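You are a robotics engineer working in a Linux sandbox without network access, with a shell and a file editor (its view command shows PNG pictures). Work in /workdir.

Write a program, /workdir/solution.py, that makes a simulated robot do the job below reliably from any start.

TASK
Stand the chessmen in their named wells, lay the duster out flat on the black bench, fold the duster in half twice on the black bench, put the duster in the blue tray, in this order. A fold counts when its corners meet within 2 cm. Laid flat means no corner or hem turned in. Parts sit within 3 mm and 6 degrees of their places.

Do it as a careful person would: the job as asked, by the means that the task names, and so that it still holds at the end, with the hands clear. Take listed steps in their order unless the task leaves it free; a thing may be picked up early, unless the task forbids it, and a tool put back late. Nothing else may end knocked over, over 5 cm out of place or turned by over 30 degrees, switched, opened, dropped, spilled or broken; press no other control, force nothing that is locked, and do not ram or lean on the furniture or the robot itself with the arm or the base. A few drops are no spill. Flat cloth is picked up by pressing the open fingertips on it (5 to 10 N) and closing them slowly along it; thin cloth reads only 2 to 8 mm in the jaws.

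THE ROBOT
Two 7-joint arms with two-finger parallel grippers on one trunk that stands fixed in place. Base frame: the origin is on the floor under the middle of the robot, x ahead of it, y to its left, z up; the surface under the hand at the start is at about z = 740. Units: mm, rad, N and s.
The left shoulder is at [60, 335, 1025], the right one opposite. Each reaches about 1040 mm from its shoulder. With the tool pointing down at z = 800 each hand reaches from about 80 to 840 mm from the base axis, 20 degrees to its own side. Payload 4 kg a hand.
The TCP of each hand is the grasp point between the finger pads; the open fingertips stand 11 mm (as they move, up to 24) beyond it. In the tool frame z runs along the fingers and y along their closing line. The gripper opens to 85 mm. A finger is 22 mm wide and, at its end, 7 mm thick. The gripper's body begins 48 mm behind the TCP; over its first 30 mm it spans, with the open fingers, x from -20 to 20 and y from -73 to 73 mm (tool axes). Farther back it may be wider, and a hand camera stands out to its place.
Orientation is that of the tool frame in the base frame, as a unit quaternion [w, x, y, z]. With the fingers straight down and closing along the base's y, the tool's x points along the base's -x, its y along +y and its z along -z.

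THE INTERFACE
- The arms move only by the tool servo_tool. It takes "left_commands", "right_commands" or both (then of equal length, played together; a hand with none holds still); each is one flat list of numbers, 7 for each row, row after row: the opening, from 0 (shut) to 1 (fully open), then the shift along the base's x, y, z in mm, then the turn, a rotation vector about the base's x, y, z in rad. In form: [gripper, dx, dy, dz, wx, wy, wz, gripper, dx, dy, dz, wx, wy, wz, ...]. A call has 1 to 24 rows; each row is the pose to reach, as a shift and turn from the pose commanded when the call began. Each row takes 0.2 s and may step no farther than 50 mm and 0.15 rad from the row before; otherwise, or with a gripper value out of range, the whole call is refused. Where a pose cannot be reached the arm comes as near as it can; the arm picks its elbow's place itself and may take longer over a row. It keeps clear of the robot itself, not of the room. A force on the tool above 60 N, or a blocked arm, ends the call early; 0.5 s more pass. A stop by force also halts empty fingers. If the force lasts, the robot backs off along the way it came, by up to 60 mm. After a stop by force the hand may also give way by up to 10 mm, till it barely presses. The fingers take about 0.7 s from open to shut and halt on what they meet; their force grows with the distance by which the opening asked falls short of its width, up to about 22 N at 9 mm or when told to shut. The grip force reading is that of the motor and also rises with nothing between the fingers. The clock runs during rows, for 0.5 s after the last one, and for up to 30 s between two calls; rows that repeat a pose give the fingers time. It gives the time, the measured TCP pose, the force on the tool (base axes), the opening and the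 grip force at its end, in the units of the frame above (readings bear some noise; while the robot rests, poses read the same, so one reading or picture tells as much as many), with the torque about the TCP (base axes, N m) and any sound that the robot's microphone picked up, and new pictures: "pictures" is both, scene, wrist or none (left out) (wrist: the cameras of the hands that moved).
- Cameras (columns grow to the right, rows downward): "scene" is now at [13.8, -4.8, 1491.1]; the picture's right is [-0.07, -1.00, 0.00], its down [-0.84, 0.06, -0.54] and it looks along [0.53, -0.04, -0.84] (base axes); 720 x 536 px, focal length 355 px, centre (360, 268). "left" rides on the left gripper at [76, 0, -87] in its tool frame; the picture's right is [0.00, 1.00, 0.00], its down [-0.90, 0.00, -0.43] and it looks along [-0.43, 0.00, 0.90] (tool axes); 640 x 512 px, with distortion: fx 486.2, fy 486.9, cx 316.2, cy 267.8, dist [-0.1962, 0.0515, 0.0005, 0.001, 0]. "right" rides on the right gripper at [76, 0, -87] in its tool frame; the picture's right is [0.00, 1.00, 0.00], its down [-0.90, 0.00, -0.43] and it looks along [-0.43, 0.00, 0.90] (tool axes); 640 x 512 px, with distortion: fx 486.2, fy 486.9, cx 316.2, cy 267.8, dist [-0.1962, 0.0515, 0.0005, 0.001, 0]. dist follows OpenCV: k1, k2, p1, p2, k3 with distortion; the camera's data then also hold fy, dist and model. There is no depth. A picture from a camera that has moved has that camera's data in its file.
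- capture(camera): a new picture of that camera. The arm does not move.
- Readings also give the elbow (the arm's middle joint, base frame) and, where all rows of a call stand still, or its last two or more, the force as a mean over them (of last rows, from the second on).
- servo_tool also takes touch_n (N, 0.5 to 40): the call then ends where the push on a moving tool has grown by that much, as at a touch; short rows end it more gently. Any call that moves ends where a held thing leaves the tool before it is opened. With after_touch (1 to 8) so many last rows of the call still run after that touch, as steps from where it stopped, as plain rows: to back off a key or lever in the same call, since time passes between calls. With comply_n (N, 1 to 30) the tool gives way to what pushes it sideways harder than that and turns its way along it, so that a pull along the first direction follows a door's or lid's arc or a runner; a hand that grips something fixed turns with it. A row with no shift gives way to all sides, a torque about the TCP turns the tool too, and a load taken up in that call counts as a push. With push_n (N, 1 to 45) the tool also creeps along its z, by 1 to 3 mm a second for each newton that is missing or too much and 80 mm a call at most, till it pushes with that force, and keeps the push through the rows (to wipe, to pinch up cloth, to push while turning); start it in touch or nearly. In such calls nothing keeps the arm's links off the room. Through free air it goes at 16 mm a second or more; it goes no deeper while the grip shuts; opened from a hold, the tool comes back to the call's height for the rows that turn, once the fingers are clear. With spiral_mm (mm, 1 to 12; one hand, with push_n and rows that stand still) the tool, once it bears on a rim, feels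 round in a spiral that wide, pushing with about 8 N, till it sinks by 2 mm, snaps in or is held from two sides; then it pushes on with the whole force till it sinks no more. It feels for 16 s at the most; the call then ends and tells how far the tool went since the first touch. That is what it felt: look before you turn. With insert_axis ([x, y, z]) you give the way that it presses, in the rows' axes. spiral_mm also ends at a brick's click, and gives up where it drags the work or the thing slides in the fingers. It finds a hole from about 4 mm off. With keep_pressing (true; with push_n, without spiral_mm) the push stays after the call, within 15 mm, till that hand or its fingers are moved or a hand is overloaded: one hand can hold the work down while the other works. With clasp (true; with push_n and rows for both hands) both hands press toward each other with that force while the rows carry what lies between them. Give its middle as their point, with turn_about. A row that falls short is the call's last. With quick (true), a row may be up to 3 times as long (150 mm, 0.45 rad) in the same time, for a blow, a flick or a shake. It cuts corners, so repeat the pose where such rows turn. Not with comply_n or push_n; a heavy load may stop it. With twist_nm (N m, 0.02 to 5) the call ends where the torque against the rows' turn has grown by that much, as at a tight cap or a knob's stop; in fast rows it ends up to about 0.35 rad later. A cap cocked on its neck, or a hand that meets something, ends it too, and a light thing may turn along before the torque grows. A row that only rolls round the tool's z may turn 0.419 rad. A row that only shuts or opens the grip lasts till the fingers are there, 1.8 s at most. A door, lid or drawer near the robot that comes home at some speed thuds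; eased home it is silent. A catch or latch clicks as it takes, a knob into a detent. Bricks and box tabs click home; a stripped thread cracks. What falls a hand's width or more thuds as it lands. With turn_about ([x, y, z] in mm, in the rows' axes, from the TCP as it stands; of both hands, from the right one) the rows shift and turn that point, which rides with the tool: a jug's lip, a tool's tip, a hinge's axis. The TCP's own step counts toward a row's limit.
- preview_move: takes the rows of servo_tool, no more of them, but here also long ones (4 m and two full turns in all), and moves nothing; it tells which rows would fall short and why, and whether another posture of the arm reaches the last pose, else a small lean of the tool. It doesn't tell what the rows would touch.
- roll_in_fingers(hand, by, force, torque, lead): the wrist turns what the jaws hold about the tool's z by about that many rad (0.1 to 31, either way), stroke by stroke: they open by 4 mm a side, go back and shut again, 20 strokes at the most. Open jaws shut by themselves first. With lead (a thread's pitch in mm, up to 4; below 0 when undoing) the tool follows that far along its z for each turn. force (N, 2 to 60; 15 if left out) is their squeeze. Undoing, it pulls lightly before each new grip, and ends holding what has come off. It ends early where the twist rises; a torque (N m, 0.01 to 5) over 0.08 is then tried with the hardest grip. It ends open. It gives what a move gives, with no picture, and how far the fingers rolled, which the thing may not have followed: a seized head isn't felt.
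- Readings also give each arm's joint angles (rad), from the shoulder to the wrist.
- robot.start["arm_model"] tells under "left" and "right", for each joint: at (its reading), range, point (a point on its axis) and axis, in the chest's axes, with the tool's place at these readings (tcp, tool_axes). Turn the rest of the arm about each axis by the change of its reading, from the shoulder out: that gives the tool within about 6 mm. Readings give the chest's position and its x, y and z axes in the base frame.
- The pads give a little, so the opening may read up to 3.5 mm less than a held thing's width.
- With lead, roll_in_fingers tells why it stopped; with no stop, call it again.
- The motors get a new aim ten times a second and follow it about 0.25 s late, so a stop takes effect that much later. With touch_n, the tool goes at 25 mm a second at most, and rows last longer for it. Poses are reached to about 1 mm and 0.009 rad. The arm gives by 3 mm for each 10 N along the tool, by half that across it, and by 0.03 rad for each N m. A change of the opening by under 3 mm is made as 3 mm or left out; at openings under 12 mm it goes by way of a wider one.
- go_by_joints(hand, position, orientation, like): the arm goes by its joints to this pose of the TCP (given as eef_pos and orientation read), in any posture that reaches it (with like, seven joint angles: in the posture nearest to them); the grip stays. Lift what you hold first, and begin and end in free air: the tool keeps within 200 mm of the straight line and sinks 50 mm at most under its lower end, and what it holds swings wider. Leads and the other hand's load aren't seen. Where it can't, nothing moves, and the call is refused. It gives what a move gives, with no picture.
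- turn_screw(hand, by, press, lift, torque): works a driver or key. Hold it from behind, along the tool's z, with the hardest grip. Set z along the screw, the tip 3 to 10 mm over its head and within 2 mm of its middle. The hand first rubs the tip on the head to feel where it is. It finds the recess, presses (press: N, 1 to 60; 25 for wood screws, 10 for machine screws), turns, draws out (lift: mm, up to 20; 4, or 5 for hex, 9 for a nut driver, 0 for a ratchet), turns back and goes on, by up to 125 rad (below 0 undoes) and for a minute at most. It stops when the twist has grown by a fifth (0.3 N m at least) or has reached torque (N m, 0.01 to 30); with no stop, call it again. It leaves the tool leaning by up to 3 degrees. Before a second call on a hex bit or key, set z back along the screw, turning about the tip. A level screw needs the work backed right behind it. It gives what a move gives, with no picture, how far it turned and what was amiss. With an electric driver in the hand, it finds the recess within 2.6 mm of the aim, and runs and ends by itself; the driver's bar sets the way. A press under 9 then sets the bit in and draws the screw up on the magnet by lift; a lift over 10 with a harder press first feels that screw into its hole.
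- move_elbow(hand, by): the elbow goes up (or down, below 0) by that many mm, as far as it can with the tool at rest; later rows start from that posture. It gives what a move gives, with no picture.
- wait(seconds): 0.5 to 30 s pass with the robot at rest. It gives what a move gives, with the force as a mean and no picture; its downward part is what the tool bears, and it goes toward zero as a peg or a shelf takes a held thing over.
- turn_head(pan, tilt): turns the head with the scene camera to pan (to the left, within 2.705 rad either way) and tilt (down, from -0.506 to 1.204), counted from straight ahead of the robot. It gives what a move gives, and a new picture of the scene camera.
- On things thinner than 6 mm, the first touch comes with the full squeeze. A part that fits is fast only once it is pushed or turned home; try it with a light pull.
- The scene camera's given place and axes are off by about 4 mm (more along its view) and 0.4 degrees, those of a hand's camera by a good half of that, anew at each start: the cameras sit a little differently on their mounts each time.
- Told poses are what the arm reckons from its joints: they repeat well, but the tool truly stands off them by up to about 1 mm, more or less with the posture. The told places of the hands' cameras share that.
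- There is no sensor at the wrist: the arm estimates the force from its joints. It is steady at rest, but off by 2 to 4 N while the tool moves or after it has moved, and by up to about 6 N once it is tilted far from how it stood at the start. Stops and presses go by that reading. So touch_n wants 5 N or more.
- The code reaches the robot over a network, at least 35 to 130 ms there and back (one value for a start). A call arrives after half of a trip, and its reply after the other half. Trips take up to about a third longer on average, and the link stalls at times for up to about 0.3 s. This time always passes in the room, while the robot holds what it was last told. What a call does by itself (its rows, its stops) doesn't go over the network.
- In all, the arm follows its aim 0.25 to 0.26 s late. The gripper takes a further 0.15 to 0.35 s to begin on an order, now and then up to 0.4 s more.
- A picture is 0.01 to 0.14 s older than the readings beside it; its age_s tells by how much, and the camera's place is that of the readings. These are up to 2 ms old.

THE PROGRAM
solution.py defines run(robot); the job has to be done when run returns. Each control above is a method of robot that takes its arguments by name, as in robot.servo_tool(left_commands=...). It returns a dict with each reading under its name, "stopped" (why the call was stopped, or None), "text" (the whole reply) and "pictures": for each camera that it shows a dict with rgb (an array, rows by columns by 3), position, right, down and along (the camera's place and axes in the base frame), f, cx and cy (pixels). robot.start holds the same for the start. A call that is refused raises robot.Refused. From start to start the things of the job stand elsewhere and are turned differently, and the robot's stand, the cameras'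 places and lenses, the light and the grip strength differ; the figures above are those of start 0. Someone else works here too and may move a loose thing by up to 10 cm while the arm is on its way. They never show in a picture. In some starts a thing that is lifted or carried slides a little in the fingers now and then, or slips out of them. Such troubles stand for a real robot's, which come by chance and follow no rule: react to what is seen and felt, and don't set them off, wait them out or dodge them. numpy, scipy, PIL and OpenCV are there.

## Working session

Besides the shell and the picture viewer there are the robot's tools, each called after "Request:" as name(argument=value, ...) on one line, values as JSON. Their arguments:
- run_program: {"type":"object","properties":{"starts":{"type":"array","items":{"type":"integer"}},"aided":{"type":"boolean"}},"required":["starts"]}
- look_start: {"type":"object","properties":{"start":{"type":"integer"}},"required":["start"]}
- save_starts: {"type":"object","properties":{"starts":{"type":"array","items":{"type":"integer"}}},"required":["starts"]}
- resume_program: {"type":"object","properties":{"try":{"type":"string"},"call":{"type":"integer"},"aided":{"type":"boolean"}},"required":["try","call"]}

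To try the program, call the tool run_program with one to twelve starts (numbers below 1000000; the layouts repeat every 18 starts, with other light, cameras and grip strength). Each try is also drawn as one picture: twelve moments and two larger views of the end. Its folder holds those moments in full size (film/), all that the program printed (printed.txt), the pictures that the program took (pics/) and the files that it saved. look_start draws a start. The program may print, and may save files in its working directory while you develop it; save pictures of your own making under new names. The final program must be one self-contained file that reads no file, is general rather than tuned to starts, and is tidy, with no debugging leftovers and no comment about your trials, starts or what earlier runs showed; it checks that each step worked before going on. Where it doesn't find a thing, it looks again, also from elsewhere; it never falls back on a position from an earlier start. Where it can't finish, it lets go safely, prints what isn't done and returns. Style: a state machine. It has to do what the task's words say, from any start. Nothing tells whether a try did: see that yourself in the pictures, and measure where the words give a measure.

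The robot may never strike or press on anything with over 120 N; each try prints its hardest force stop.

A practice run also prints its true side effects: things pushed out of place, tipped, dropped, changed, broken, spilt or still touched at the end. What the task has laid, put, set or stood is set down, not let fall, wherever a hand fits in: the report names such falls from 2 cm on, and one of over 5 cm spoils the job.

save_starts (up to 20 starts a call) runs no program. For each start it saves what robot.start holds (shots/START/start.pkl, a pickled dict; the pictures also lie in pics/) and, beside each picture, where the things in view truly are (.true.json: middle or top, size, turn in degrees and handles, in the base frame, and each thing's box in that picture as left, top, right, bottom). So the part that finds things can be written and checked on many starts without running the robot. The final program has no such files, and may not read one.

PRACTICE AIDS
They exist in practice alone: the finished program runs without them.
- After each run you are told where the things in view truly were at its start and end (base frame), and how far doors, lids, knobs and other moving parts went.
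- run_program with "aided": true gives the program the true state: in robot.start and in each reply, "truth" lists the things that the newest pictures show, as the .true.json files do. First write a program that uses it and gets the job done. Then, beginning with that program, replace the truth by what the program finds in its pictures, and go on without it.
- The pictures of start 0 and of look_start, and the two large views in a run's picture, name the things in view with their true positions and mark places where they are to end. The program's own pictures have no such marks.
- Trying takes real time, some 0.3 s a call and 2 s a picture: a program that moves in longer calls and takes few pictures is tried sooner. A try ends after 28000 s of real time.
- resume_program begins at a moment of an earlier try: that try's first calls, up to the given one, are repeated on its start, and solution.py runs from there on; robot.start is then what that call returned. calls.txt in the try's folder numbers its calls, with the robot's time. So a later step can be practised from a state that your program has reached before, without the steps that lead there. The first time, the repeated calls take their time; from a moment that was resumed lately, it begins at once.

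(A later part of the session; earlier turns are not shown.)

```bash
cd /workdir && cat src/m_clothjob.py | sed -n 1,450p
```

```text
# ---------------------------------------------------------------- handling the duster

PRESS = 7.0
SCAN_HEIGHT, SCAN_RADIUS = 440.0, 95.0
CAMERA_TILT = 0.445
UPRIGHT = np.zeros(3)
LAYING_LEANS = (0.5, 0.3, 0.1)
NARROW = 26.0  # the least opening that lets the cloth go
HANG = 123.0  # how far the folded duster hangs from the fingertips
ONTO_BENCH = ((220, 158, 0), (205, 132, 0.1), (120, 93, 0.4), (68, 58, 0.7), (28, 28, 0.9), (0, 9, 1),
              (-32, 14, 1), (-46, 50, 1))
INTO_TRAY = ((215, 170, 0), (205, 137, 0), (140, 126, 0.2), (85, 76, 0.5), (28, 35, 0.9), (0, 15, 1),
             (-25, 26, 1), (-40, 59, 1))
TRAY_STANCES = ((0.9, 340), (2.4, 300), (3.9, 340), (5.4, 270))


class Hold:
    """Where and how a hand pinches the duster."""

    def __init__(self, arm, place, body, opening, pleat=None, step=0.0):
        self.arm, self.place, self.opening = arm, np.array(place, float), opening
        self.body = body          # the way from the fingers into the cloth
        self.pleat = body if pleat is None else pleat
        self.yaw = bearing(self.pleat)
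        self.turn = 0.0           # how far the hand turns before it lets go
        self.step = step          # how much higher the inner finger stands, where the outer one is on the bench

    def pose(self, rise=0.0):
        """The hand over the hold; far out it leans, in the way that keeps both fingertips level."""
        for lean in (0, 0.1, -0.1, 0.2, -0.2, 0.3, -0.3):
            frame = turn(at_height(-left_of(self.body) * self.step / self.opening, 0)) @ tool_frame(self.yaw, lean)
            position = at_height(self.place, BENCH_Z + 11 * abs(lean) + self.step)
            position -= fingertip_reach(self.opening) * frame[:, 2]
            if np.linalg.norm(position + 110 * UP - WRIST_TO_TCP * frame[:, 2] - self.arm.shoulder) < 712:
                break
        return position + rise * UP, frame

    def stance(self, rise, lean, ahead=0.0):
        """The hand with its shut fingertips over the hold, or ahead of it, and swung toward the cloth's body."""
        frame = turn(at_height(-lean * left_of(self.body), 0)) @ tool_frame(self.yaw)
        return at_height(self.place + ahead * self.body, BENCH_Z + rise) - fingertip_reach(0) * frame[:, 2], frame

    def giving_way(self, middle):
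        """The shift during the pinch that keeps the inner finger as far from `middle` as it was."""
        if self.step:
            return self.body * self.opening / 2
        toward = unit(middle - self.place)
        room = max(np.linalg.norm(middle - self.place) - 62, 0)
        return toward * min(abs(toward @ left_of(self.pleat)) * self.opening / 2, room)


def fingertip_pose(arm, tip, frame):
    """The shut hand's pose with its fingertips at `tip`, leaning from `frame` only as far as reach demands."""
    axis = np.cross(-UP, at_height(unit(tip[:2] - arm.shoulder[:2]), 0))
    for swing in itertools.chain([0], *((a, -a) for a in np.radians(np.arange(2, 62, 2)))):
        leaning = turn(swing * axis) @ frame
        position = tip - fingertip_reach(0) * leaning[:, 2] + 11 * abs(leaning[2, 0]) * UP
        if 280 < np.linalg.norm(position - WRIST_TO_TCP * leaning[:, 2] - arm.shoulder) < 695:
            break
    return position, leaning


class Carry:
    """One hold, or two (left, right) that are moved like the ends of a bar.

    A station is the bar's middle, the fingertips' height over the bench, the share of the
    bar's swing and of the hands' turns that is done, and the hands' lean.
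    """

    def __init__(self, holds, swing=0.0):
        self.holds, self.swing = holds, swing
        self.arms = [hold.arm for hold in holds]
        self.width = self.planned_width = np.linalg.norm(holds[0].place - holds[-1].place)
        self.cramped = False  # whether the hands have no room to move on as they let go

    @property
    def middle(self):
        return (self.holds[0].place + self.holds[-1].place) / 2

    def bar(self, share=1.0):
        return heading(bearing(self.holds[0].place - self.holds[-1].place) + share * self.swing)

    def end(self, hold):
        return 0 if len(self.holds) == 1 else 1 if hold is self.holds[0] else -1

    def poses(self, hold, stations):
        half = self.end(hold) * self.width / 2
        return [fingertip_pose(hold.arm, at_height(middle + half * self.bar(share), BENCH_Z + rise),
                               turn(lean) @ tool_frame(hold.yaw + share * hold.turn))
                for middle, rise, share, lean in stations]

    def ways(self, stations):
        return {hold.arm: self.poses(hold, stations) for hold in self.holds}

    def spreading(self, hold, frame, forward):
        """Steps (opening, shift) in which a hand's jaws open and move on, so that the cloth stays taut."""
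        if self.cramped:
            return [(opening, np.zeros(3)) for opening in (14, NARROW, NARROW)]
        ways = np.array([forward, self.end(hold) * self.bar()])
        shares = np.abs(ways @ frame[:2, 1])
        steps = [(opening, shares * opening / 2) for opening in np.linspace(14, hold.opening, 4)]
        steps += [(hold.opening, shares * hold.opening / 2 + further) for further in ((7, 2), (14, 4), (21, 6))]
        return [(opening, at_height(gone @ ways, 0)) for opening, gone in steps]

    def follow_hands(self):
        """Takes the holds' places, and the width between them, from where the fingertips are."""
        for hold in self.holds:
            hold.place = hold.arm.fingertips[:2]
        self.width = np.linalg.norm(self.holds[0].place - self.holds[-1].place)

    def rising(self, goal, rise):
        """Stations that lift what is held and bring it over a place."""
        return [(self.middle + gone * (goal - self.middle), 30 + climbed * (rise - 30), gone, UPRIGHT)
                for climbed, gone in ((0.5, 0), (0.8, 0.15), (0.95, 0.4), (1, 0.7), (1, 1))]


def middle_of(places):
    return (places.min(0) + places.max(0)) / 2


def find_front_edge(view):
    """The x of the bench's front edge: its lit top begins behind its shaded face."""
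    plan = Plan((170, -240), (450, 240), 2.0)
    shade = np.log(np.median(plan.of(view, view.rgb[..., 2]), 1) + 5)
    return plan.points[ndimage.gaussian_filter1d(shade, 1.5, order=1).argmax(), 0, 0] + 8


class Handling(Workplace):
    """Ways to look at the duster, to pinch it, to carry it and to let it go."""

    def __init__(self, robot):
        super().__init__(robot)
        self.lane = self.shape = None

    def measure_tray(self, stances):
        """Looks at the tray with the right hand's camera; returns the views that agree on it."""
        arm, views = self.right, []
        for view, _ in self.overviews((480, -250)):
            tray = search_tray(view)
            if tray:
                break
        else:
            raise Setback('the tray is not to be seen')
        self.tray, arm.grip = tray, FULL_OPENING
        for roll, distance in stances:
            yaws = bearing(tray.centre - arm.shoulder[:2]) + roll + np.array([0, 0.3, -0.3, 0.6, -0.6])
            poses = self.look_poses(arm, tray.place((0, 0)), distance, 0.2, yaws, lean=-0.2)
            if poses:
                self.travel(arm, *poses[0][1:])
                view = self.body.look('right')
                seen = PlateView(Tray, view, fingers_in(view, arm))
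                found = seen.fit(search_tray(view) or tray, (14, 7, 4, 2, 1.5), free_height=3)
                flog('tray view',found.pose,found.support,len(seen.which)) #DBG
                if found.support > 0.6:
                    if np.linalg.norm(found.centre - tray.centre) > 20:
                        views = []
                    self.tray = tray = found
                    views.append(seen)
        return views

    def calibrate_on_tray(self):
        """Measures the tray from all round, and with it the right hand camera's mounting."""
        views = self.measure_tray(TRAY_STANCES)
        if len(views) < 3:
            raise Setback('the tray could not be measured')
        self.body.mount_errors['right'], self.tray, _ = calibrate_camera(views, self.tray)
        flog('tray',self.body.mount_errors['right'][:3],np.degrees(self.body.mount_errors['right'][3:])*10,self.tray.pose,'front',self.front) #DBG

    def choose_lane(self):
        """Finds a clear place for the flat duster, with a run-up behind it."""
        front = self.front
        square = Plan((-SIDE / 2, -SIDE / 2), (SIDE / 2 + 1, SIDE / 2 + 1), SIDE / 10).points.reshape(-1, 2)
        run_up = Plan((SIDE / 2, -SIDE / 2), (330, SIDE / 2 + 1), SIDE / 10).points.reshape(-1, 2)
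        best = (np.inf, None)
        for pose in itertools.product(front + np.arange(176, 275, 14), np.arange(-250, 100, 7),
                                      np.radians([-15, -8, 0, 8])):
            lane = Plate(*pose)
            lying, swept = lane.place(square, BENCH_Z), lane.place(run_up, BENCH_Z)
            gaps = [self.tray.distance(lying).min() * 1.5, self.stand.distance(lying).min(),
                    self.stand.distance(swept).min() + 15, (lying[:, 0].min() - front) * 1.5,
                    *(np.linalg.norm(lying[:, :2] - place, axis=1).min() - 30 for place in self.loose_places())]
            if self.leaflet:
                gaps.append(np.linalg.norm(lying[:, None] - self.leaflet.points[:36], axis=2).min() - 40)
            cost = np.sum(np.exp(-np.array(gaps) / 25)) + (abs(pose[1] + 40) + 4 * abs(pose[0] - 470)) / 2000 + abs(pose[2]) / 3
            if cost < best[0]:
                best = (cost, lane)
        self.lane = lane = best[1]
        lane.front, lane.back = (front - lane.centre[0]) - abs(np.tan(lane.yaw)) * SIDE / 2, 330.0
        if self.leaflet:
            local = lane.local(self.leaflet.points)
            lane.back = min([lane.back, *local[np.abs(local[:, 1]) < SIDE / 2 + 15, 0] - 20])
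        flog('lane',lane.pose,np.degrees(lane.yaw),lane.front,lane.back,best[0]) #DBG

    def spot_duster(self):
        """Rough places on the duster, by the head camera."""
        for view, _ in self.overviews((480, -40)):
            for pixels in blobs(yellow_mask(view), 150):
                places = view.on_plane(pixels, BENCH_Z + 10)[:, :2]
                if BENCH_PLAN.holds(places.mean(0)):
                    return places
        raise Setback('the duster is not to be seen')

    def stand_by(self, arm):
        """The pose where a hand waits, clear of the duster and of the other hand's view."""
        position = np.array([450.0, -70.0 + 450.0 * arm.side, 1000.0])
        return position, tool_frame(bearing(arm.shoulder - position), -0.2)

    def scan(self, centre):
        """Looks down on the duster from four places with a hand camera."""
        options = []
        for arm, yaw in itertools.product(self.body.arms, np.arange(24) * np.pi / 12):
            poses = []
            for corner in range(4):
                aside = at_height(SCAN_RADIUS * heading(yaw + np.pi / 4 + corner * np.pi / 2), 0)
                frame = turn(np.cross(UP, aside) / SCAN_HEIGHT) @ tool_frame(yaw + 0.12 * (corner - 1.5), -CAMERA_TILT)
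                eye = at_height(centre + 38 * heading(yaw), BENCH_Z + SCAN_HEIGHT) + aside
                poses.append((eye - frame @ CAMERA_IN_TOOL, frame))
            cost = max(arm.strain(*pose) for pose in poses) + 0.05 * self.effort(arm, *poses[0])
            cost += 0.15 * abs(np.cos(2 * yaw))
            options.append((cost + 10 * (arm.name not in self.body.mount_errors), arm, poses))
        cost, arm, poses = min(options, key=lambda option: option[0])
        other = self.body.other(arm)
        flog('scan by',arm.name,cost) #DBG
        arm.grip = FULL_OPENING
        away = other.path([self.stand_by(other)])
        self.body.play({arm: arm.path([(None, None)] * min(len(away) - 1, 3) + poses[:1]), other: away})
        other.straighten()
        stereo = self.look_from(arm, poses)
        self.shape = Shape(stereo, centre)
        arm.straighten()
        dump(self, centre) #DBG
        if self.lane and any(np.sum(blue_mask(view) & ~grow(silhouette(view, [self.tray.solid]), 10)) > 1200
                             for view in stereo.views):
            flog('TRAY MOVED?') #DBG
            self.measure_tray(TRAY_STANCES[1:2])
            self.choose_lane()
        return self.shape

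    def look_from(self, arm, poses):
        views, hidden = [], []
        for pose in poses:
            if np.linalg.norm(pose[0] - arm.position) > 5:
                arm.move(pose)
            views.append(self.body.look(arm.name))
            hidden.append(fingers_in(views[-1], arm))
        self.last_views=views,hidden #DBG
        return Stereo(views, hidden)

    def examine_at(self, centre):
        """Scans the duster where it should be, and looks for it afresh if it is not there."""
        try:
            if np.linalg.norm(self.scan(centre).centre - centre) > 70:
                self.scan(self.shape.centre)
        except Setback:
            self.scan(middle_of(self.spot_duster()))
        return self.shape

    def hand_risk(self, arm, poses, obstacles):
        """How hard it is for an arm to pass through these poses; infinite if it cannot."""
        rolls = [arm.posture(*pose)[2] for pose in poses]
        strain = max(arm.strain(*pose) for pose in poses)
        if strain > 1.05 or np.abs(np.diff(rolls)).max() > 2:
            return np.inf
        gap = min(hand_clearance(*pose, NARROW, obstacles) for pose in poses)
        return np.inf if gap < 6 else 1.5 * strain ** 2 + 3 / gap

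    def arrange(self, carry, stations, turns):
        """Gives each hand its best yaw and turn (cost, angle) for the stations; tells the cost."""
        obstacles, choices = self.obstacles(), []
        for hold, options in zip(carry.holds, turns):
            choices.append([])
            for hold.yaw in bearing(hold.pleat) + np.array([0, np.pi]):
                if hold.place[0] < self.front + 32 or hand_clearance(*hold.pose(), hold.opening, obstacles) < 7:
                    continue
                for cost, hold.turn in options:
                    poses = [hold.pose(), hold.pose(110), *carry.poses(hold, stations)]
                    cost += self.hand_risk(hold.arm, poses, obstacles)
                    if cost < np.inf:
                        choices[-1].append((cost, hold.yaw, hold.turn, poses))
                        break
        best = (np.inf, ())
        for choice in itertools.product(*choices):
            cost = sum(option[0] for option in choice)
            if len(choice) > 1 and cost < best[0]:
                gap = min(self.body.gap_between(dict(zip(carry.arms, pair)))
                          for pair in zip(choice[0][3], choice[1][3]))
                cost += np.inf if gap < 110 else max(150 - gap, 0) / 30
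            best = min(best, (cost, choice), key=lambda option: option[0])
        for hold, (_, yaw, angle, _) in zip(carry.holds, best[1]):
            hold.yaw, hold.turn = yaw, angle
        return best[0]

    def glide(self, ways, step=30.0):
        """Moves the hands in step through their waypoints (position, frame)."""
        paths = {arm: [(arm.grip, arm.position, arm.frame)] for arm in ways}
        for goals in zip(*ways.values()):
            legs = [(path, goal - path[-1][1], rotvec_of(frame @ path[-1][2].T))
                    for path, (goal, frame) in zip(paths.values(), goals)]
            count = int(np.ceil(max(max(np.linalg.norm(shift) / step, np.linalg.norm(rotvec) / 0.13, 1)
                                    for _, shift, rotvec in legs)))
            for path, shift, rotvec in legs:
                grip, position, frame = path[-1]
                path += [(grip, position + t * shift, turn(t * rotvec) @ frame)
                         for t in np.arange(1, count + 1) / count]
        self.body.play({arm: path[1:] for arm, path in paths.items()}, tolerance=14)

    def press(self, holds, force=PRESS):
        self.body.servo({h.arm: [[h.arm.grip / FULL_OPENING, 0, 0, 0, 0, 0, 0]] * 8 for h in holds},
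                        push_n=force)

    def hover(self, holds, poses):
        """Brings the open hands to poses over their holds, and makes sure that the duster is still there."""
        for arm in self.body.arms:
            if all(hold.arm is not arm for hold in holds):
                self.travel(arm, *self.stand_by(arm))
        present = {arm: (arm.position, arm.frame) for arm in self.body.arms}
        for hold, pose in sorted(zip(holds, poses), key=lambda pair: -self.body.gap_between({**present, pair[0].arm: pair[1]})):
            hold.arm.grip = hold.opening
            self.travel(hold.arm, *pose)
            if len(holds) > 1:
                hold.arm.raise_elbow()
        view = self.body.look(hold.arm.name)
        if self.shape.has_moved(view, fingers_in(view, hold.arm) | arms_in(view, [self.body.other(hold.arm)])):
            raise Setback('the duster is not where it was')

    def pinch(self, holds, middle, lifts):
        """Presses the open fingertips on the cloth and closes them along it.

        Meanwhile each hand gives way toward `middle`, so that two do not pull at each other.
        """
        for hold in holds:
            hold.arm.grip = hold.opening
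        self.glide({h.arm: [h.pose(35)] for h in holds})
        self.glide({h.arm: [h.pose(6)] for h in holds}, 10)
        self.press(holds)
        rows = {}
        for hold in holds:
            openings, way = [*np.linspace(hold.opening, 15, 5)[1:], 0, 0, 0], hold.giving_way(middle)
            rows[hold.arm] = [[o / FULL_OPENING, *way * (1 - o / hold.opening), 0, 0, 0, 0] for o in openings]
            hold.arm.grip = 0.0
        self.body.servo(rows, push_n=PRESS)
        self.body.servo({h.arm: [[0, 0, 0, rise, 0, 0, 0] for rise in lifts] for h in holds})
        for h in holds: flog('  pinched',h.arm.name,h.place,h.opening,h.arm.opening) #DBG

    def take_up(self, holds, lifts=(6, 14, 22, 30), least=1.55):
        """Pinches at all the holds, deeper in the cloth where the jaws read less than `least`."""
        missing, middle = holds, np.mean([hold.place for hold in holds], 0)
        for _ in range(3):
            self.pinch(missing, middle, lifts)
            missing = [hold for hold in holds if hold.arm.opening < least]
            if not missing:
                return
            for hold in missing:
                hold.place, hold.opening = hold.place + 6 * hold.body, hold.opening + 7
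                hold.arm.set_grip(hold.opening)
        raise Setback('the duster could not be pinched')

    def pick_up(self, carry):
        self.hover(carry.holds, [hold.pose(110) for hold in carry.holds])
        self.take_up(carry.holds)
        carry.follow_hands()

    def lift(self, carry, rising):
        """Goes through the rising stations. Hands that are in each other's way swing side by side lower down."""
        try:
            self.glide(carry.ways(rising), 40)
        except Setback:
            if self.body.readings['stopped']:
                raise
            flog('  SWING FIRST') #DBG
            swinging = [(carry.middle, 180, share, UPRIGHT) for share in (0, 0.25, 0.5, 0.7)]
            self.glide(carry.ways(swinging + rising[-2:]), 40)
        self.check_grip(carry)

    def check_grip(self, carry):
        if min(arm.opening for arm in carry.arms) < 0.9:
            raise Setback('the duster slipped from the fingers')

    def tension(self):
        bar = unit(self.left.position - self.right.position)
        return (self.right.reading('contact_force') - self.left.reading('contact_force')) @ bar / 2

    def stretch(self, carry, widest):
        """Draws the hands apart, step by step, until the cloth between them is just taut."""
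        for _ in range(30):
            apart = self.left.position - self.right.position
            carry.width, tension = np.linalg.norm(apart), self.tension()
            if tension > 3.2 or carry.width > widest:
                break
            self.body.servo({arm: [[0, *3 * arm.side * unit(apart), 0, 0, 0]] for arm in carry.arms})
            self.check_grip(carry)
        flog('  stretched',carry.width,tension,self.left.opening,self.right.opening) #DBG
        carry.width -= max(tension - 2.5, 0)

    def shake(self, carry):
        swing = at_height(45 * left_of(carry.bar()), 0)
        self.body.servo({arm: [[arm.grip / FULL_OPENING, *(k * swing), 0, 0, 0]
                               for k in (1, 1, -1, -1, 1, 1, -1, -1, 0, 0, 0, 0, 0)] for arm in carry.arms}, quick=True)

    def shake_off(self, carry):
        """Frees the duster from open fingers that it has caught on: by shaking it, else by parting the hands."""
        flog('  SHAKE OFF',self.tension()) #DBG
        outward = {arm: at_height(arm.side * carry.bar(), 0) for arm in carry.arms}
        for arm in carry.arms:
            arm.grip = FULL_OPENING
        self.body.servo({arm: [[1, *(-15 * way), 0, 0, 0]] * 4 for arm, way in outward.items()})
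        self.shake(carry)
        self.body.servo({arm: [[1, *(gone * way), 0, 0, 0] for gone in range(4, 61, 4)] for arm, way in outward.items()})

    def unpinch(self, carry, forward):
        """Presses the fingertips down and opens them, which spreads the pleat again."""
        self.press(carry.holds, 5.0)
        rows = {}
        for hold in carry.holds:
            steps = carry.spreading(hold, hold.arm.frame, forward)
            rows[hold.arm] = [[opening / FULL_OPENING, *shift, 0, 0, 0] for opening, shift in steps]
            hold.arm.grip = steps[-1][0]
        self.body.servo(rows, push_n=5.0)
        self.body.servo({arm: [[arm.grip / FULL_OPENING, 0, 0, rise, 0, 0, 0]
                               for rise in (10, 25, 60, 100, 140)] for arm in carry.arms})
        if len(carry.holds) > 1 and self.tension() > 2.5:
            self.shake_off(carry)

    def fit_in(self, carry, laying, forward):
        """Shifts the stations aside or back, and narrows the hands if need be, till they have room to let go."""
        obstacles = self.obstacles()

        def room(hold, stations):
            poses = carry.poses(hold, stations)
            position, frame = poses[-1]
            passing = [(0, a + t * (b - a)) for (a, _), (b, _) in zip(poses, poses[1:]) for t in (0.2, 0.4, 0.6, 0.8, 1)]
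            passing += [(opening, position + shift) for opening, shift in carry.spreading(hold, frame, forward)]
            return min(hand_clearance(place, frame, opening, obstacles) for opening, place in passing)

        width = carry.width
        most = max(width - carry.planned_width, 80 * (width > 220))
        changes = itertools.product(np.unique(np.minimum((0, 10, 20, 35, 50, 80, 200), most)), (0, 15, 30, 50, 80),
                                    range(-35, 36, 7), (False, True))
        for narrower, short, aside, carry.cramped in sorted(changes, key=lambda change: np.abs(change) @ (5, 1, 1, 160)):
            carry.width, shift = width - narrower, aside * self.lane.axes[:, 1]
            stations = [(middle + shift, *rest) for middle, *rest in laying[:-3]]
            stations += [(middle + shift - short * forward, *rest) for middle, *rest in laying[-3:]]
            if all(room(hold, stations[-4:]) > 7 - 3 * carry.cramped for hold in carry.holds):
                flog('  fit in',f'{aside}/{short}',carry.width,width,carry.cramped) #DBG
                return stations
        raise Setback('there is no room to lay the duster down')

    def clear_place(self, coming_from):
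```

```bash
cd /workdir && cat src/m_clothjob.py | sed -n 450,880p
```

```text
    def clear_place(self, coming_from):
        """A free place on the bench for the duster in a heap, with a free way to it."""
        places = Plan((self.front + 150, -300), (640, 160), 15.0).points.reshape(-1, 2)
        gaps = [plate.distance(places) for plate in (self.stand, self.tray) if plate]
        for man in self.loose_places():
            gaps.append(np.linalg.norm(places - man, axis=1) - 30)
            gaps.append(np.min([np.linalg.norm(coming_from + t * (places - coming_from) - man, axis=1)
                                for t in (0.25, 0.5, 0.75)], 0) + 60)
        costs = np.sum(np.exp(-np.array(gaps) / 50), 0) + np.linalg.norm(places - (480, -60), axis=1) / 2500
        return places[costs.argmin()]

    def holding(self):
        return [arm for arm in self.body.arms if arm.grip == 0 and arm.opening > 0.9]

    def put_down(self):
        """Lowers the duster onto a free place, if a hand holds it, and opens that hand."""
        holding = self.holding()
        for arm in self.body.arms:
            if arm not in holding and arm.grip == 0:
                arm.set_grip(30)
        if not holding:
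            return
        if len(holding) == 1:
            other = self.body.other(holding[0])
            self.travel(other, *self.stand_by(other))
        middle = np.mean([arm.fingertips for arm in holding], 0)
        goal = self.clear_place(middle[:2])
        high = max(middle[2], BENCH_Z + 260)
        shifts = [(middle[:2], high), (goal + (50, 0), high), (goal - (30, 0), BENCH_Z + 30)]
        self.glide({arm: [fingertip_pose(arm, at_height(arm.fingertips[:2] - middle[:2] + place, height),
                                         tool_frame(swing_and_yaw(arm.frame)[1]))
                          for place, height in shifts] for arm in holding})
        for arm in holding:
            arm.set_grip(30)


class Cloth(Handling):
    """States that lay out, fold and put away the duster."""

    def __init__(self, robot):
        super().__init__(robot)
        self.last_area = 0.0  # how much of the bench the duster covered before it was last spread
        self.released = []    # where the hands let go of it then
        self.idle = 0         # how often in a row it has stayed crumpled, and hardly wider than before
        self.stalls = 0       # how often in a row it has lain nearly flat, but not quite
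        self.near_misses = 0  # how often in all no more than a trifle was amiss with it then
        self.creases = []     # for each fold made so far, the side of the duster that its crease is on
        self.undone = []      # the same for folds that were just given up
        self.scoops = 0       # how often the folded duster has been scooped up and laid down again
        self.folded = False   # whether it has been seen to lie squared up on the bench
        self.expected = None  # where the duster should be

    def find_duster(self):
        """Looks where the duster and the things around it are, and chooses a place to lay it out."""
        self.heap = None
        if self.failures or self.loose_places():
            self.survey_bench()
        self.measure_tray(TRAY_STANCES[1:2])
        self.choose_lane()
        self.expected = middle_of(self.spot_duster())
        return self.examine

    def examine(self):
        """Scans the duster and decides on the next step. Ends the work if it lies folded in the tray."""
        shape, folds = self.examine_at(self.expected), len(self.creases)
        overhangs, untidiness = shape.outline[:, 0].min() < self.front - 4, shape.untidiness(self.creases)
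        if untidiness > self.bearable() or overhangs or self.failures > 3 or self.scoops > 6:
            self.near_misses += folds == 0 and untidiness < 1.5
            self.undone, self.creases, self.scoops, self.folded = self.creases, [], 0, False
            return self.move_duster if self.tray.distance(shape.centre) < 0 else self.spread
        if folds == 2 and untidiness <= 1 and (self.scoops or shape.relief(self.creases)[0] < 7.4):
            self.folded = True
        if not self.folded:
            return (self.first_fold, self.second_fold, self.square_up)[folds]
        self.measure_tray(TRAY_STANCES[1:2])
        flog('  tray margin',self.tray.distance(shape.outline).max()) #DBG
        return None if untidiness <= 1 and self.tray.distance(shape.outline).max() < -4 else self.put_in_tray

    def bearable(self):
        """The most untidiness with which the work goes on. Hanging does not mend a flat duster's corner that
        curls up a little; laying it once more may mend a twice folded one."""
        flat, twice_folded = 1 + 0.05 * min(self.near_misses, 5), 1.7 if self.scoops < 2 + 3 * self.folded else 1
        return (flat, 1, twice_folded)[len(self.creases)]

    def laid(self, place):
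        """Notes that a step went through, and goes on to look at its result."""
        self.expected, self.failures = place, 0
        return self.examine

    def move_duster(self):
        """Lifts the duster by any place that the fingers can get at, and lays it on a free place."""
        shape, obstacles, options = self.shape, self.obstacles(), []
        depth = ndimage.distance_transform_edt(shape.mask)[::12, ::12]
        places = shape.plan.points[::12, ::12][depth > min(25, 0.7 * depth.max())]
        for place, arm in itertools.product(places, self.body.arms):
            cost = shape.height_at(place) / 15 + np.linalg.norm(place - shape.centre) / 30
            for way in heading(bearing(place - arm.shoulder[:2]) + np.arange(1, 5) * np.pi / 4).T:
                hold = Hold(arm, place, way, 56)
                gap = hand_clearance(*hold.pose(), hold.opening, obstacles)
                if gap > 9:
                    options.append((cost + 60 / gap + 3 * arm.strain(*hold.pose()), hold))
        for _, hold in sorted(options, key=lambda option: option[0] + self.whim()):
            carry, goal = Carry([hold]), self.clear_place(hold.place)
            stations = [(place, rise, 1, UPRIGHT) for place, rise in (
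                (hold.place, 180), (hold.place, 350), (goal + (70, 0), 350), (goal + (40, 0), 190), (goal - (45, 0), 18))]
            if self.arrange(carry, stations, [[(abs(angle), angle) for angle in (0, 0.8, -0.8)]]) < np.inf:
                self.pick_up(carry)
                self.glide(carry.ways(stations), 30)
                self.unpinch(carry, heading(np.pi))
                return self.laid(goal)
        raise Setback('the duster is out of reach')

    @staticmethod
    def hold_at(arm, spot, hem=None):
        """A pinch near a spot. Its pleat runs along the `hem` that the hands share, else into the cloth."""
        if hem is None:
            inset, opening = (40, 56) if spot.is_tip else (16, 46)
            return Hold(arm, spot.place + inset * spot.inward, spot.inward, opening)
        across = left_of(hem) * np.sign(left_of(hem) @ spot.inward)
        return Hold(arm, spot.place + 37 * across + 16 * spot.is_tip * hem, spot.inward, 48, hem)

    def pair_cost(self, a, b, corners):
        """Low for two spots, `b` counter-clockwise from `a`, that are likely to lie on one hem."""
        shape, length, along = self.shape, np.linalg.norm(b.place - a.place), unit(b.place - a.place)
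        if length < 120:
            return np.inf
        cost = sum(min(spot.doubt, 3.5 + 0.3 * spot.doubt) for spot in (a, b))
        if self.stalls % 3 == 2 and a.is_tip and b.is_tip:
            cost *= -0.5  # a corner that hanging does not mend is pressed flat by being held
        if shape.joined(a, b):
            cost += (2 + 2 * (shape.area > 0.85 * SIDE ** 2)) * (2 - a.is_tip - b.is_tip) - length / 45
        elif a.is_tip and b.is_tip and not shape.joined(b, a):
            facing = min(a.inward @ along, -b.inward @ along)
            cost += 4 - min(length, SIDE) / 70 + 20 * max(facing - 0.8, 0) + 8 * (length > SIDE + 12)
        elif not (a.is_tip or b.is_tip) and any(shape.joined(a, c) and shape.joined(c, b) for c in corners):
            cost += 10 - length / 70
        else:
            return np.inf
        if shape.area > 0.7 * SIDE ** 2:
            as_before = abs(along @ self.lane.axes[:, 1]) > 0.7 and shape.area < self.last_area + 0.02 * SIDE ** 2
            cost += shape.folds_facing(along) / 40 + 6 * as_before
        elif all(any(np.linalg.norm(spot.place - place) < 75 for place in self.released) for spot in (a, b)):
            cost += 5
        return cost

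    def laying(self, trail, length):
        """Stations that drag the hanging duster down onto the lane, or in over the bench's front edge."""
        lane = self.lane
        if trail > 0:
            end = max(min(SIDE / 2 + 18, lane.back - 110) - length, lane.front + 95)
            start = min(end + length + 145, lane.back)
            profile = [(start, length + 45), (start - 10, length - 10), (start - 110, length - 75),
                       (end + 80, 45), (end - 12, 26), (end, 11)]
        else:
            edge = lane.front
            end = np.clip(edge + length + 25, SIDE / 2 - 62, max(650 - lane.centre[0], SIDE / 2 - 62))
            profile = [(edge - 35, length + 45), (edge - 35, 100), (edge + 30, 45), (end - 50, 28),
                       (end + 12, 26), (end, 11)]
        return [(lane.place((along, 0), BENCH_Z)[:2], rise, 1, UPRIGHT) for along, rise in profile]

    def plan_spread(self, spots, arms, trail=None):
        """Cost, carry and stations for hanging the duster by one or two spots and laying it out."""
        a, b = spots[0], spots[-1]
        hems = [a.hems[1], b.hems[0]] if self.shape.joined(a, b) else [None, None]
        holds = sorted(map(self.hold_at, arms, spots, hems), key=lambda hold: -hold.arm.side)
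        carry, (forward, across) = Carry(holds), self.lane.axes.T
        if 0 < carry.width < 135:
            return (np.inf,)
        if len(holds) > 1:
            carry.swing = wrap(bearing(across) - bearing(carry.bar(0)))
            ahead = -left_of(carry.bar(0))
            sides = [hold.body @ ahead for hold in holds]
            trail = np.sign(sum(sides) + 0.004 * (self.shape.centre - carry.middle) @ ahead)
            tips = {arm: spot.is_tip for arm, spot in zip(arms, spots)}
            goals = [forward * (np.sign(side) if abs(side) > 0.3 else trail) - across * hold.arm.side * tips[hold.arm]
                     for hold, side in zip(holds, sides)]
            angles = [carry.swing if hems[0] is not None else wrap(bearing(goal) - hold.yaw)
                      for goal, hold in zip(goals, holds)]
        else:
            angles = [wrap(bearing(forward * trail) - holds[0].yaw)]
        turns = [[(2 * abs(angle) * (1 - share), angle * share) for share in (1, 0.75, 0.5, 0.25)] for angle in angles]
        by_corners = len(spots) > 1 and all(spot.is_tip and spot.doubt < 6 for spot in spots)
        length = 255 if by_corners else 310 if len(spots) > 1 else 350
        rising = carry.rising(self.lane.place((120 if trail > 0 else -100, 0), BENCH_Z)[:2], length + 70)
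        laying = self.laying(trail, length)
        run_up = np.linalg.norm(laying[0][0] - laying[-1][0])
        cost = self.arrange(carry, rising + laying, turns) + (trail > 0) * (0.8 + max(length + 85 - run_up, 0) / 25)
        return cost, carry, rising, laying

    def best_spread(self):
        tips, best = self.shape.tips()[:7], (np.inf,)
        for tip in tips:
            tip.doubt += 20 * any((tip.place - self.shape.centre) @ side > 0 for side in self.undone)
        corners = [tip for tip in tips if tip.doubt < 4]
        options = [(14 + min(tip.doubt, 3.5 + 0.3 * tip.doubt) + 15 * max(self.shape.area / SIDE ** 2 - 0.45, 0) - 1.5 * trail,
                    [tip], [arm], trail) for tip in tips[:4] for arm in self.body.arms for trail in (-1, 1)]
        for a, b in itertools.permutations(tips + self.shape.hems(), 2):
            cost = self.pair_cost(a, b, corners)
            options += [(cost, [a, b], arms, None) for arms in (self.body.arms, self.body.arms[::-1])
                        if cost < np.inf and arms[0].side * unit(a.place - b.place) @ self.lane.axes[:, 1] > -0.45]
        options = [(cost + self.whim(max(self.idle - 2, 0)), *option) for cost, *option in options]
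        for count, (cost, *option) in enumerate(sorted(options, key=lambda option: option[0])):
            if cost + 1 >= best[0]:
                break
            if count > 60 and len(option[0]) > 1 and not all(spot.is_tip for spot in option[0]) and count % 5:
                continue
            extra, *plan = self.plan_spread(*option)
            if cost + extra < best[0]:
                best = (cost + extra, *plan)
                self.note=''.join('c' if p.is_tip else 'h' for p in option[0])+('-' if plan[2][0][0][0]<plan[2][-1][0][0] else '+'); self.note=self.note.upper() if self.shape.joined(option[0][0],option[0][-1]) else self.note; said=(cost,extra,self.note,*[(p.place.round().tolist(),round(p.doubt,1)) for p in option[0]]) #DBG
        if best[0] < np.inf: flog(' spread',*said) #DBG
        return best[1:]

    def spread(self):
        """Hangs the duster by the best spots that show, and drags it out over the lane."""
        area = self.shape.area
        self.stalls = self.stalls + 1 if area > 0.97 * SIDE ** 2 else 0
        self.idle = self.idle + 1 if area < min(self.last_area + 0.1 * SIDE ** 2, 0.7 * SIDE ** 2) else 0
        plan, self.last_area = self.best_spread(), area
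        if not plan:
            return self.move_duster
        carry, rising, laying = plan
        self.pick_up(carry)
        self.lift(carry, rising)
        if len(carry.holds) > 1:
            self.stretch(carry, 300)
            self.glide(carry.ways(rising[-1:]))
        self.shake(carry)
        forward = unit(laying[-1][0] - laying[0][0])
        laying = self.fit_in(carry, laying, forward)
        self.glide(carry.ways(laying), 28)
        self.unpinch(carry, forward)
        self.released = [arm.position[:2] for arm in carry.arms]
        return self.laid(laying[-1][0] - 110 * forward)

    def crowding(self, middle, travel, half):
        """High if a cloth of these half sizes, lying here, would be near the stand, the tray or the edge."""
        points = Plate(*middle, bearing(travel)).place(edge_model(np.array(half), 0)[0], BENCH_Z)
        gaps = [self.tray.distance(points).min(), self.stand.distance(points).min(), points[:, 0].min() - self.front]
        return 8 * np.sum(np.exp(-np.array(gaps) / 14))

    def plan_hanging(self, holds, end, travel, lean, profile):
        """Cost, carry and stations for hanging the duster by a crease and laying it down behind the hands.

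        The profile tells how far before their end and how high the fingertips pass, and with what share of the
        lean. Its last two stations come after the fingers have opened.
        """
        carry, axis = Carry([copy.copy(hold) for hold in holds]), at_height(lean * left_of(travel), 0)
        carry.swing = wrap(bearing(left_of(travel)) - bearing(holds[0].pleat), np.pi)
        stations = [(end - back * travel, rise, 1, share * axis) for back, rise, share in profile]
        laying, leaving = stations[:-2], stations[-2:]
        start, top, _, first_lean = laying[0]
        rising = [(carry.middle, 70, 0, UPRIGHT), (carry.middle, top, 0, UPRIGHT)]
        rising += [(carry.middle + gone * (start - carry.middle), top, gone, gone * first_lean) for gone in (0.25, 0.5, 0.75, 1)]
        cost = self.arrange(carry, rising + laying + leaving, [[(0, carry.swing)]] * 2)
        if cost < np.inf:
            twist = max(abs(frame[2, 0]) for hold in carry.holds for _, frame in carry.poses(hold, laying))
            cost += 0.5 * abs(carry.swing) + 2 * (0.5 - lean) + 14 * max(twist - 0.2, 0)
        return cost, carry, rising, laying, leaving

    def best_hanging(self, options):
        """The way of travel and the plan that cost least; an option is a cost and plan_hanging's arguments."""
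        best = (np.inf,)
        for extra, *option in sorted(options, key=lambda option: option[0]):
            if extra + 0.5 < best[0]:
                cost, *plan = self.plan_hanging(*option)
                cost += extra + self.whim()
                if cost < best[0]:
                    best = (cost, option[2], *plan)
                    said=(cost,extra,len(option[0]),option[1],round(np.degrees(bearing(option[2]))),option[3],round(np.degrees(plan[0].swing))) #DBG
        if best[0] == np.inf:
            raise Setback('the hands cannot take the duster where it lies')
        flog(' hang',*said) #DBG
        return best[1:]

    def hang_and_lay(self, carry, rising, laying, leaving, opening):
        """Lifts the held crease, lays the duster down behind it, and slips the fingers off forward."""
        self.glide(carry.ways(rising), 25)
        SNAP(self,'hang') #DBG
        self.check_grip(carry)
        self.glide(carry.ways(laying), 20)
        SNAP(self,'laid') #DBG
        for arm in carry.arms:
            arm.grip = opening
        self.body.servo({arm: [[opening / FULL_OPENING, 0, 0, 0, 0, 0, 0]] * 2 for arm in carry.arms})
        self.glide(carry.ways(leaving), 14)
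        with contextlib.suppress(Setback):
            self.glide(carry.ways([(leaving[-1][0], 170, 1, UPRIGHT)]), 40)

    def fold_places(self, ways, shifts, leans, half):
        """Cost, hands' end, way of travel and lean for laying the folded duster, of these half sizes, near the lane."""
        for (extra, angle), shift, lean in itertools.product(ways, shifts, leans):
            travel = heading(np.radians(angle))
            goal = self.lane.centre + shift[0] * travel + shift[1] * left_of(travel)
            extra += self.crowding(goal, travel, half) + self.crowding(goal - 90 * travel, travel, half) / 2
            yield extra + np.linalg.norm(goal - (490, -20)) / 150, goal + (HANG - SIDE / 4) * travel, travel, lean

    def side_middles(self):
        corners = self.shape.corners()
        return (corners + np.roll(corners, -1, 0)) / 2

    def first_fold(self):
        """Pinches the middles of two opposite hems, lifts them, and lays the two halves down together."""
        middles, options = self.side_middles(), []
        ways = [(0, -90), (0, 90), (0.5, -105), (0.5, 75), (0.5, -75), (0.5, 105)]
        shifts, places = list(itertools.product((0, 28, 55), (0, 35, -35))), []
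        for extra, end, travel, lean in self.fold_places(ways, shifts, LAYING_LEANS, (SIDE / 4, SIDE / 2)):
            room = self.arch_holds(end + 23 * travel, end - HANG * travel)[1]
            places.append((extra + max(35 - room, 0) ** 2 / 100, end, travel, lean))
        for ends in zip(middles, np.roll(middles, 2, 0)):
            if unit(ends[0] - ends[1])[1] > -0.3:
                holds = [Hold(arm, end + 17 * unit(other - end), unit(other - end), 44)
                         for arm, end, other in zip(self.body.arms, ends, ends[::-1])]
                options += [(extra, holds, *place, ONTO_BENCH) for extra, *place in places]
        travel, carry, rising, laying, leaving = self.best_hanging(options)
        self.pick_up(carry)
        self.hang_and_lay(carry, rising, laying, leaving, 16)
        self.creases, self.released = [travel], []
        return self.laid(laying[-1][0] - 50 * travel)

    def arch_holds(self, crease, hems):
        """The lifting and the catching hold, by the middles of the crease and of the open hems, and the room they have."""
        along, obstacles = unit(hems - crease), self.obstacles()
        arm = self.left if along[1] < 0 else self.right
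        lifting, catching = Hold(arm, crease + 8 * along, along, 54), Hold(self.body.other(arm), hems - 21 * along, -along, 60)
        poses = lifting.stance(0, 0), lifting.stance(56, 0.3), catching.stance(9, 0.3)
        return [lifting, catching], min(hand_clearance(*pose, 60, obstacles) for pose in poses)

    def over_front_edge(self):
        """Cost, hands' end, way of travel, lean and profile for drawing the twice folded duster in over the
        bench's front edge, which strokes the hanging corners back. The crease is left standing up a little,
        for the fingers to scoop it up later."""
        ways, shifts = [(0, 0), (0.7, -12), (0.7, 12)], list(itertools.product((0, -50), (0, 50, 100)))
        for extra, end, travel, lean in self.fold_places(ways, shifts, (0.2, 0), (SIDE / 4, SIDE / 4)):
            edge = (end[0] - self.front + 75 * abs(travel[1])) / travel[0]
            yield extra, end, travel, lean, [(edge + 35, HANG + 50, 0.6), (edge + 35, 75, 0.6), (edge - 30, 48, 0.7),
                                             (28, 30, 0.9), (0, 11, 1), (-20, 22, 1), (-36, 55, 1)]

    def second_fold(self):
        """Takes the folded duster by the middles of its crease and of its open hems, and lays the halves together."""
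        middles = self.side_middles()
        k = np.argmax(middles @ self.creases[0])
        holds, room = self.arch_holds(middles[k], middles[k - 2])
        if room < 7:
            raise Setback('the hands have no room for the second fold')
        order = holds[0].arm.side
        travel, carry, rising, laying, leaving = self.best_hanging(
            [(extra, holds[::order], *way) for extra, *way in self.over_front_edge()])
        self.take_both_layers(carry, *carry.holds[::order])
        self.hang_and_lay(carry, rising[1:], laying, leaving, 24)
        self.creases = [heading(bearing(self.creases[0]) + carry.swing), travel]
        return self.laid(laying[-1][0] - 50 * travel)

    def arch_depth(self, hold):
        """How much farther back the hems appear between a hand's open fingers than beside them."""
        view, grid = self.body.look(hold.arm.name), Plan((-50, -70), (60, 71), 2.5)
        yellow = view.sample(yellow_mask(view), Plate(*hold.place, bearing(hold.body)).place(grid.points, BENCH_Z))
        hem = grid.cell * np.sum(np.cumsum(yellow, 0) < 0.5, 0)
        return hem[20:-20].max() - (hem[:13].min() + hem[-13:].min()) / 2

    def take_both_layers(self, carry, lifting, catching):
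        """A pinch at the open hems would take the upper layer only. So one hand pinches the crease and lifts,
        till both layers rise in an arch between the other hand's open fingers, which then shut on it."""
        self.hover([lifting, catching], [lifting.pose(110), catching.stance(110, 0.3)])
        self.take_up([lifting], lifts=(3, 6), least=2.05)
        for rise, ahead in ((54, 7), (66, 12), (78, 18)):
            self.glide({catching.arm: [catching.stance(9, 0.3)]}, 20)
            self.glide({lifting.arm: [lifting.stance(rise, 0.3, ahead)]}, 6)
            self.glide({catching.arm: [catching.stance(18, 0.3)]}, 6)
            SNAP(self,'arch',catching.arm) #DBG
            depth = self.arch_depth(catching)
            flog('  arch',rise,depth) #DBG
            if depth > 18:
                break
        catching.arm.set_grip(14, 4)
        catching.arm.set_grip(0)
        SNAP(self,'caught',catching.arm) #DBG
        if catching.arm.opening < 2.5 or depth < 12:
            raise Setback('the arch could not be gripped')
        self.glide({hold.arm: [hold.stance(90, 0, 6)] for hold in carry.holds}, 12)
        self.stretch(carry, carry.width + 4)
        carry.width -= 2

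    def scoop_holds(self):
        """For each hand a hold on the second crease, a little toward the open hems, and how far to the left
        of the crease's middle it is. After a failure the fingers take a deeper bite."""
        corners = self.shape.corners()
        sides = np.roll(corners, -1, 0) - corners
        k = np.argmin([left_of(unit(side)) @ self.creases[1] for side in sides])
        along = unit(sides[k])
        inward, offset = left_of(along), -22 * np.sign(along @ self.creases[0])
        opening = 34 + 10 * min(self.failures, 2)
        place = corners[k] + sides[k] / 2 + (opening / 2 - 10) * inward + offset * along
        return [Hold(arm, place, inward, opening, along, step=2.5) for arm in self.body.arms], offset

    def scoop_and_lay(self, options):
        """Scoops up the second crease, lets the layers hang even, and lays them down in the best of these ways."""
        travel, carry, rising, laying, leaving = self.best_hanging(options)
        hold = carry.holds[0]
        self.hover([hold], [hold.pose(110)])
        self.pinch([hold], hold.place, lifts=(4, 8))
        SNAP(self,'scooped',hold.arm) #DBG
        if hold.arm.opening < 2.3:
            hold.arm.set_grip(24)
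            raise Setback('the fingers did not get all the layers')
        carry.follow_hands()
        self.hang_and_lay(carry, rising, laying, leaving, 24)
        self.creases, self.scoops = [heading(bearing(side) + carry.swing) for side in self.creases], self.scoops + 1
        return self.laid(laying[-1][0] - 55 * travel)

    def square_up(self):
        """Lays the folded duster on the bench once more, which brings its corners closer together."""
        holds, offset = self.scoop_holds()
        return self.scoop_and_lay([(extra + (hold.arm is self.left), [hold], end + offset * left_of(travel), travel, *way)
                                   for extra, end, travel, *way in self.over_front_edge() for hold in holds])

    def put_in_tray(self):
        """Draws the folded duster in over the tray's rim."""
        (holds, offset), options = self.scoop_holds(), []
        square = self.tray.yaw + np.pi / 2 * round((bearing(-holds[0].body) - self.tray.yaw) / (np.pi / 2))
        for hold, slant, lean in itertools.product(holds, (0, -0.12), LAYING_LEANS):
            travel = heading(square + slant)
            options.append((2 * (hold.arm is self.left) + 4 * abs(slant), [hold],
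                            self.tray.centre + 55 * travel + offset * left_of(travel), travel, lean, INTO_TRAY))
        return self.scoop_and_lay(options)
```

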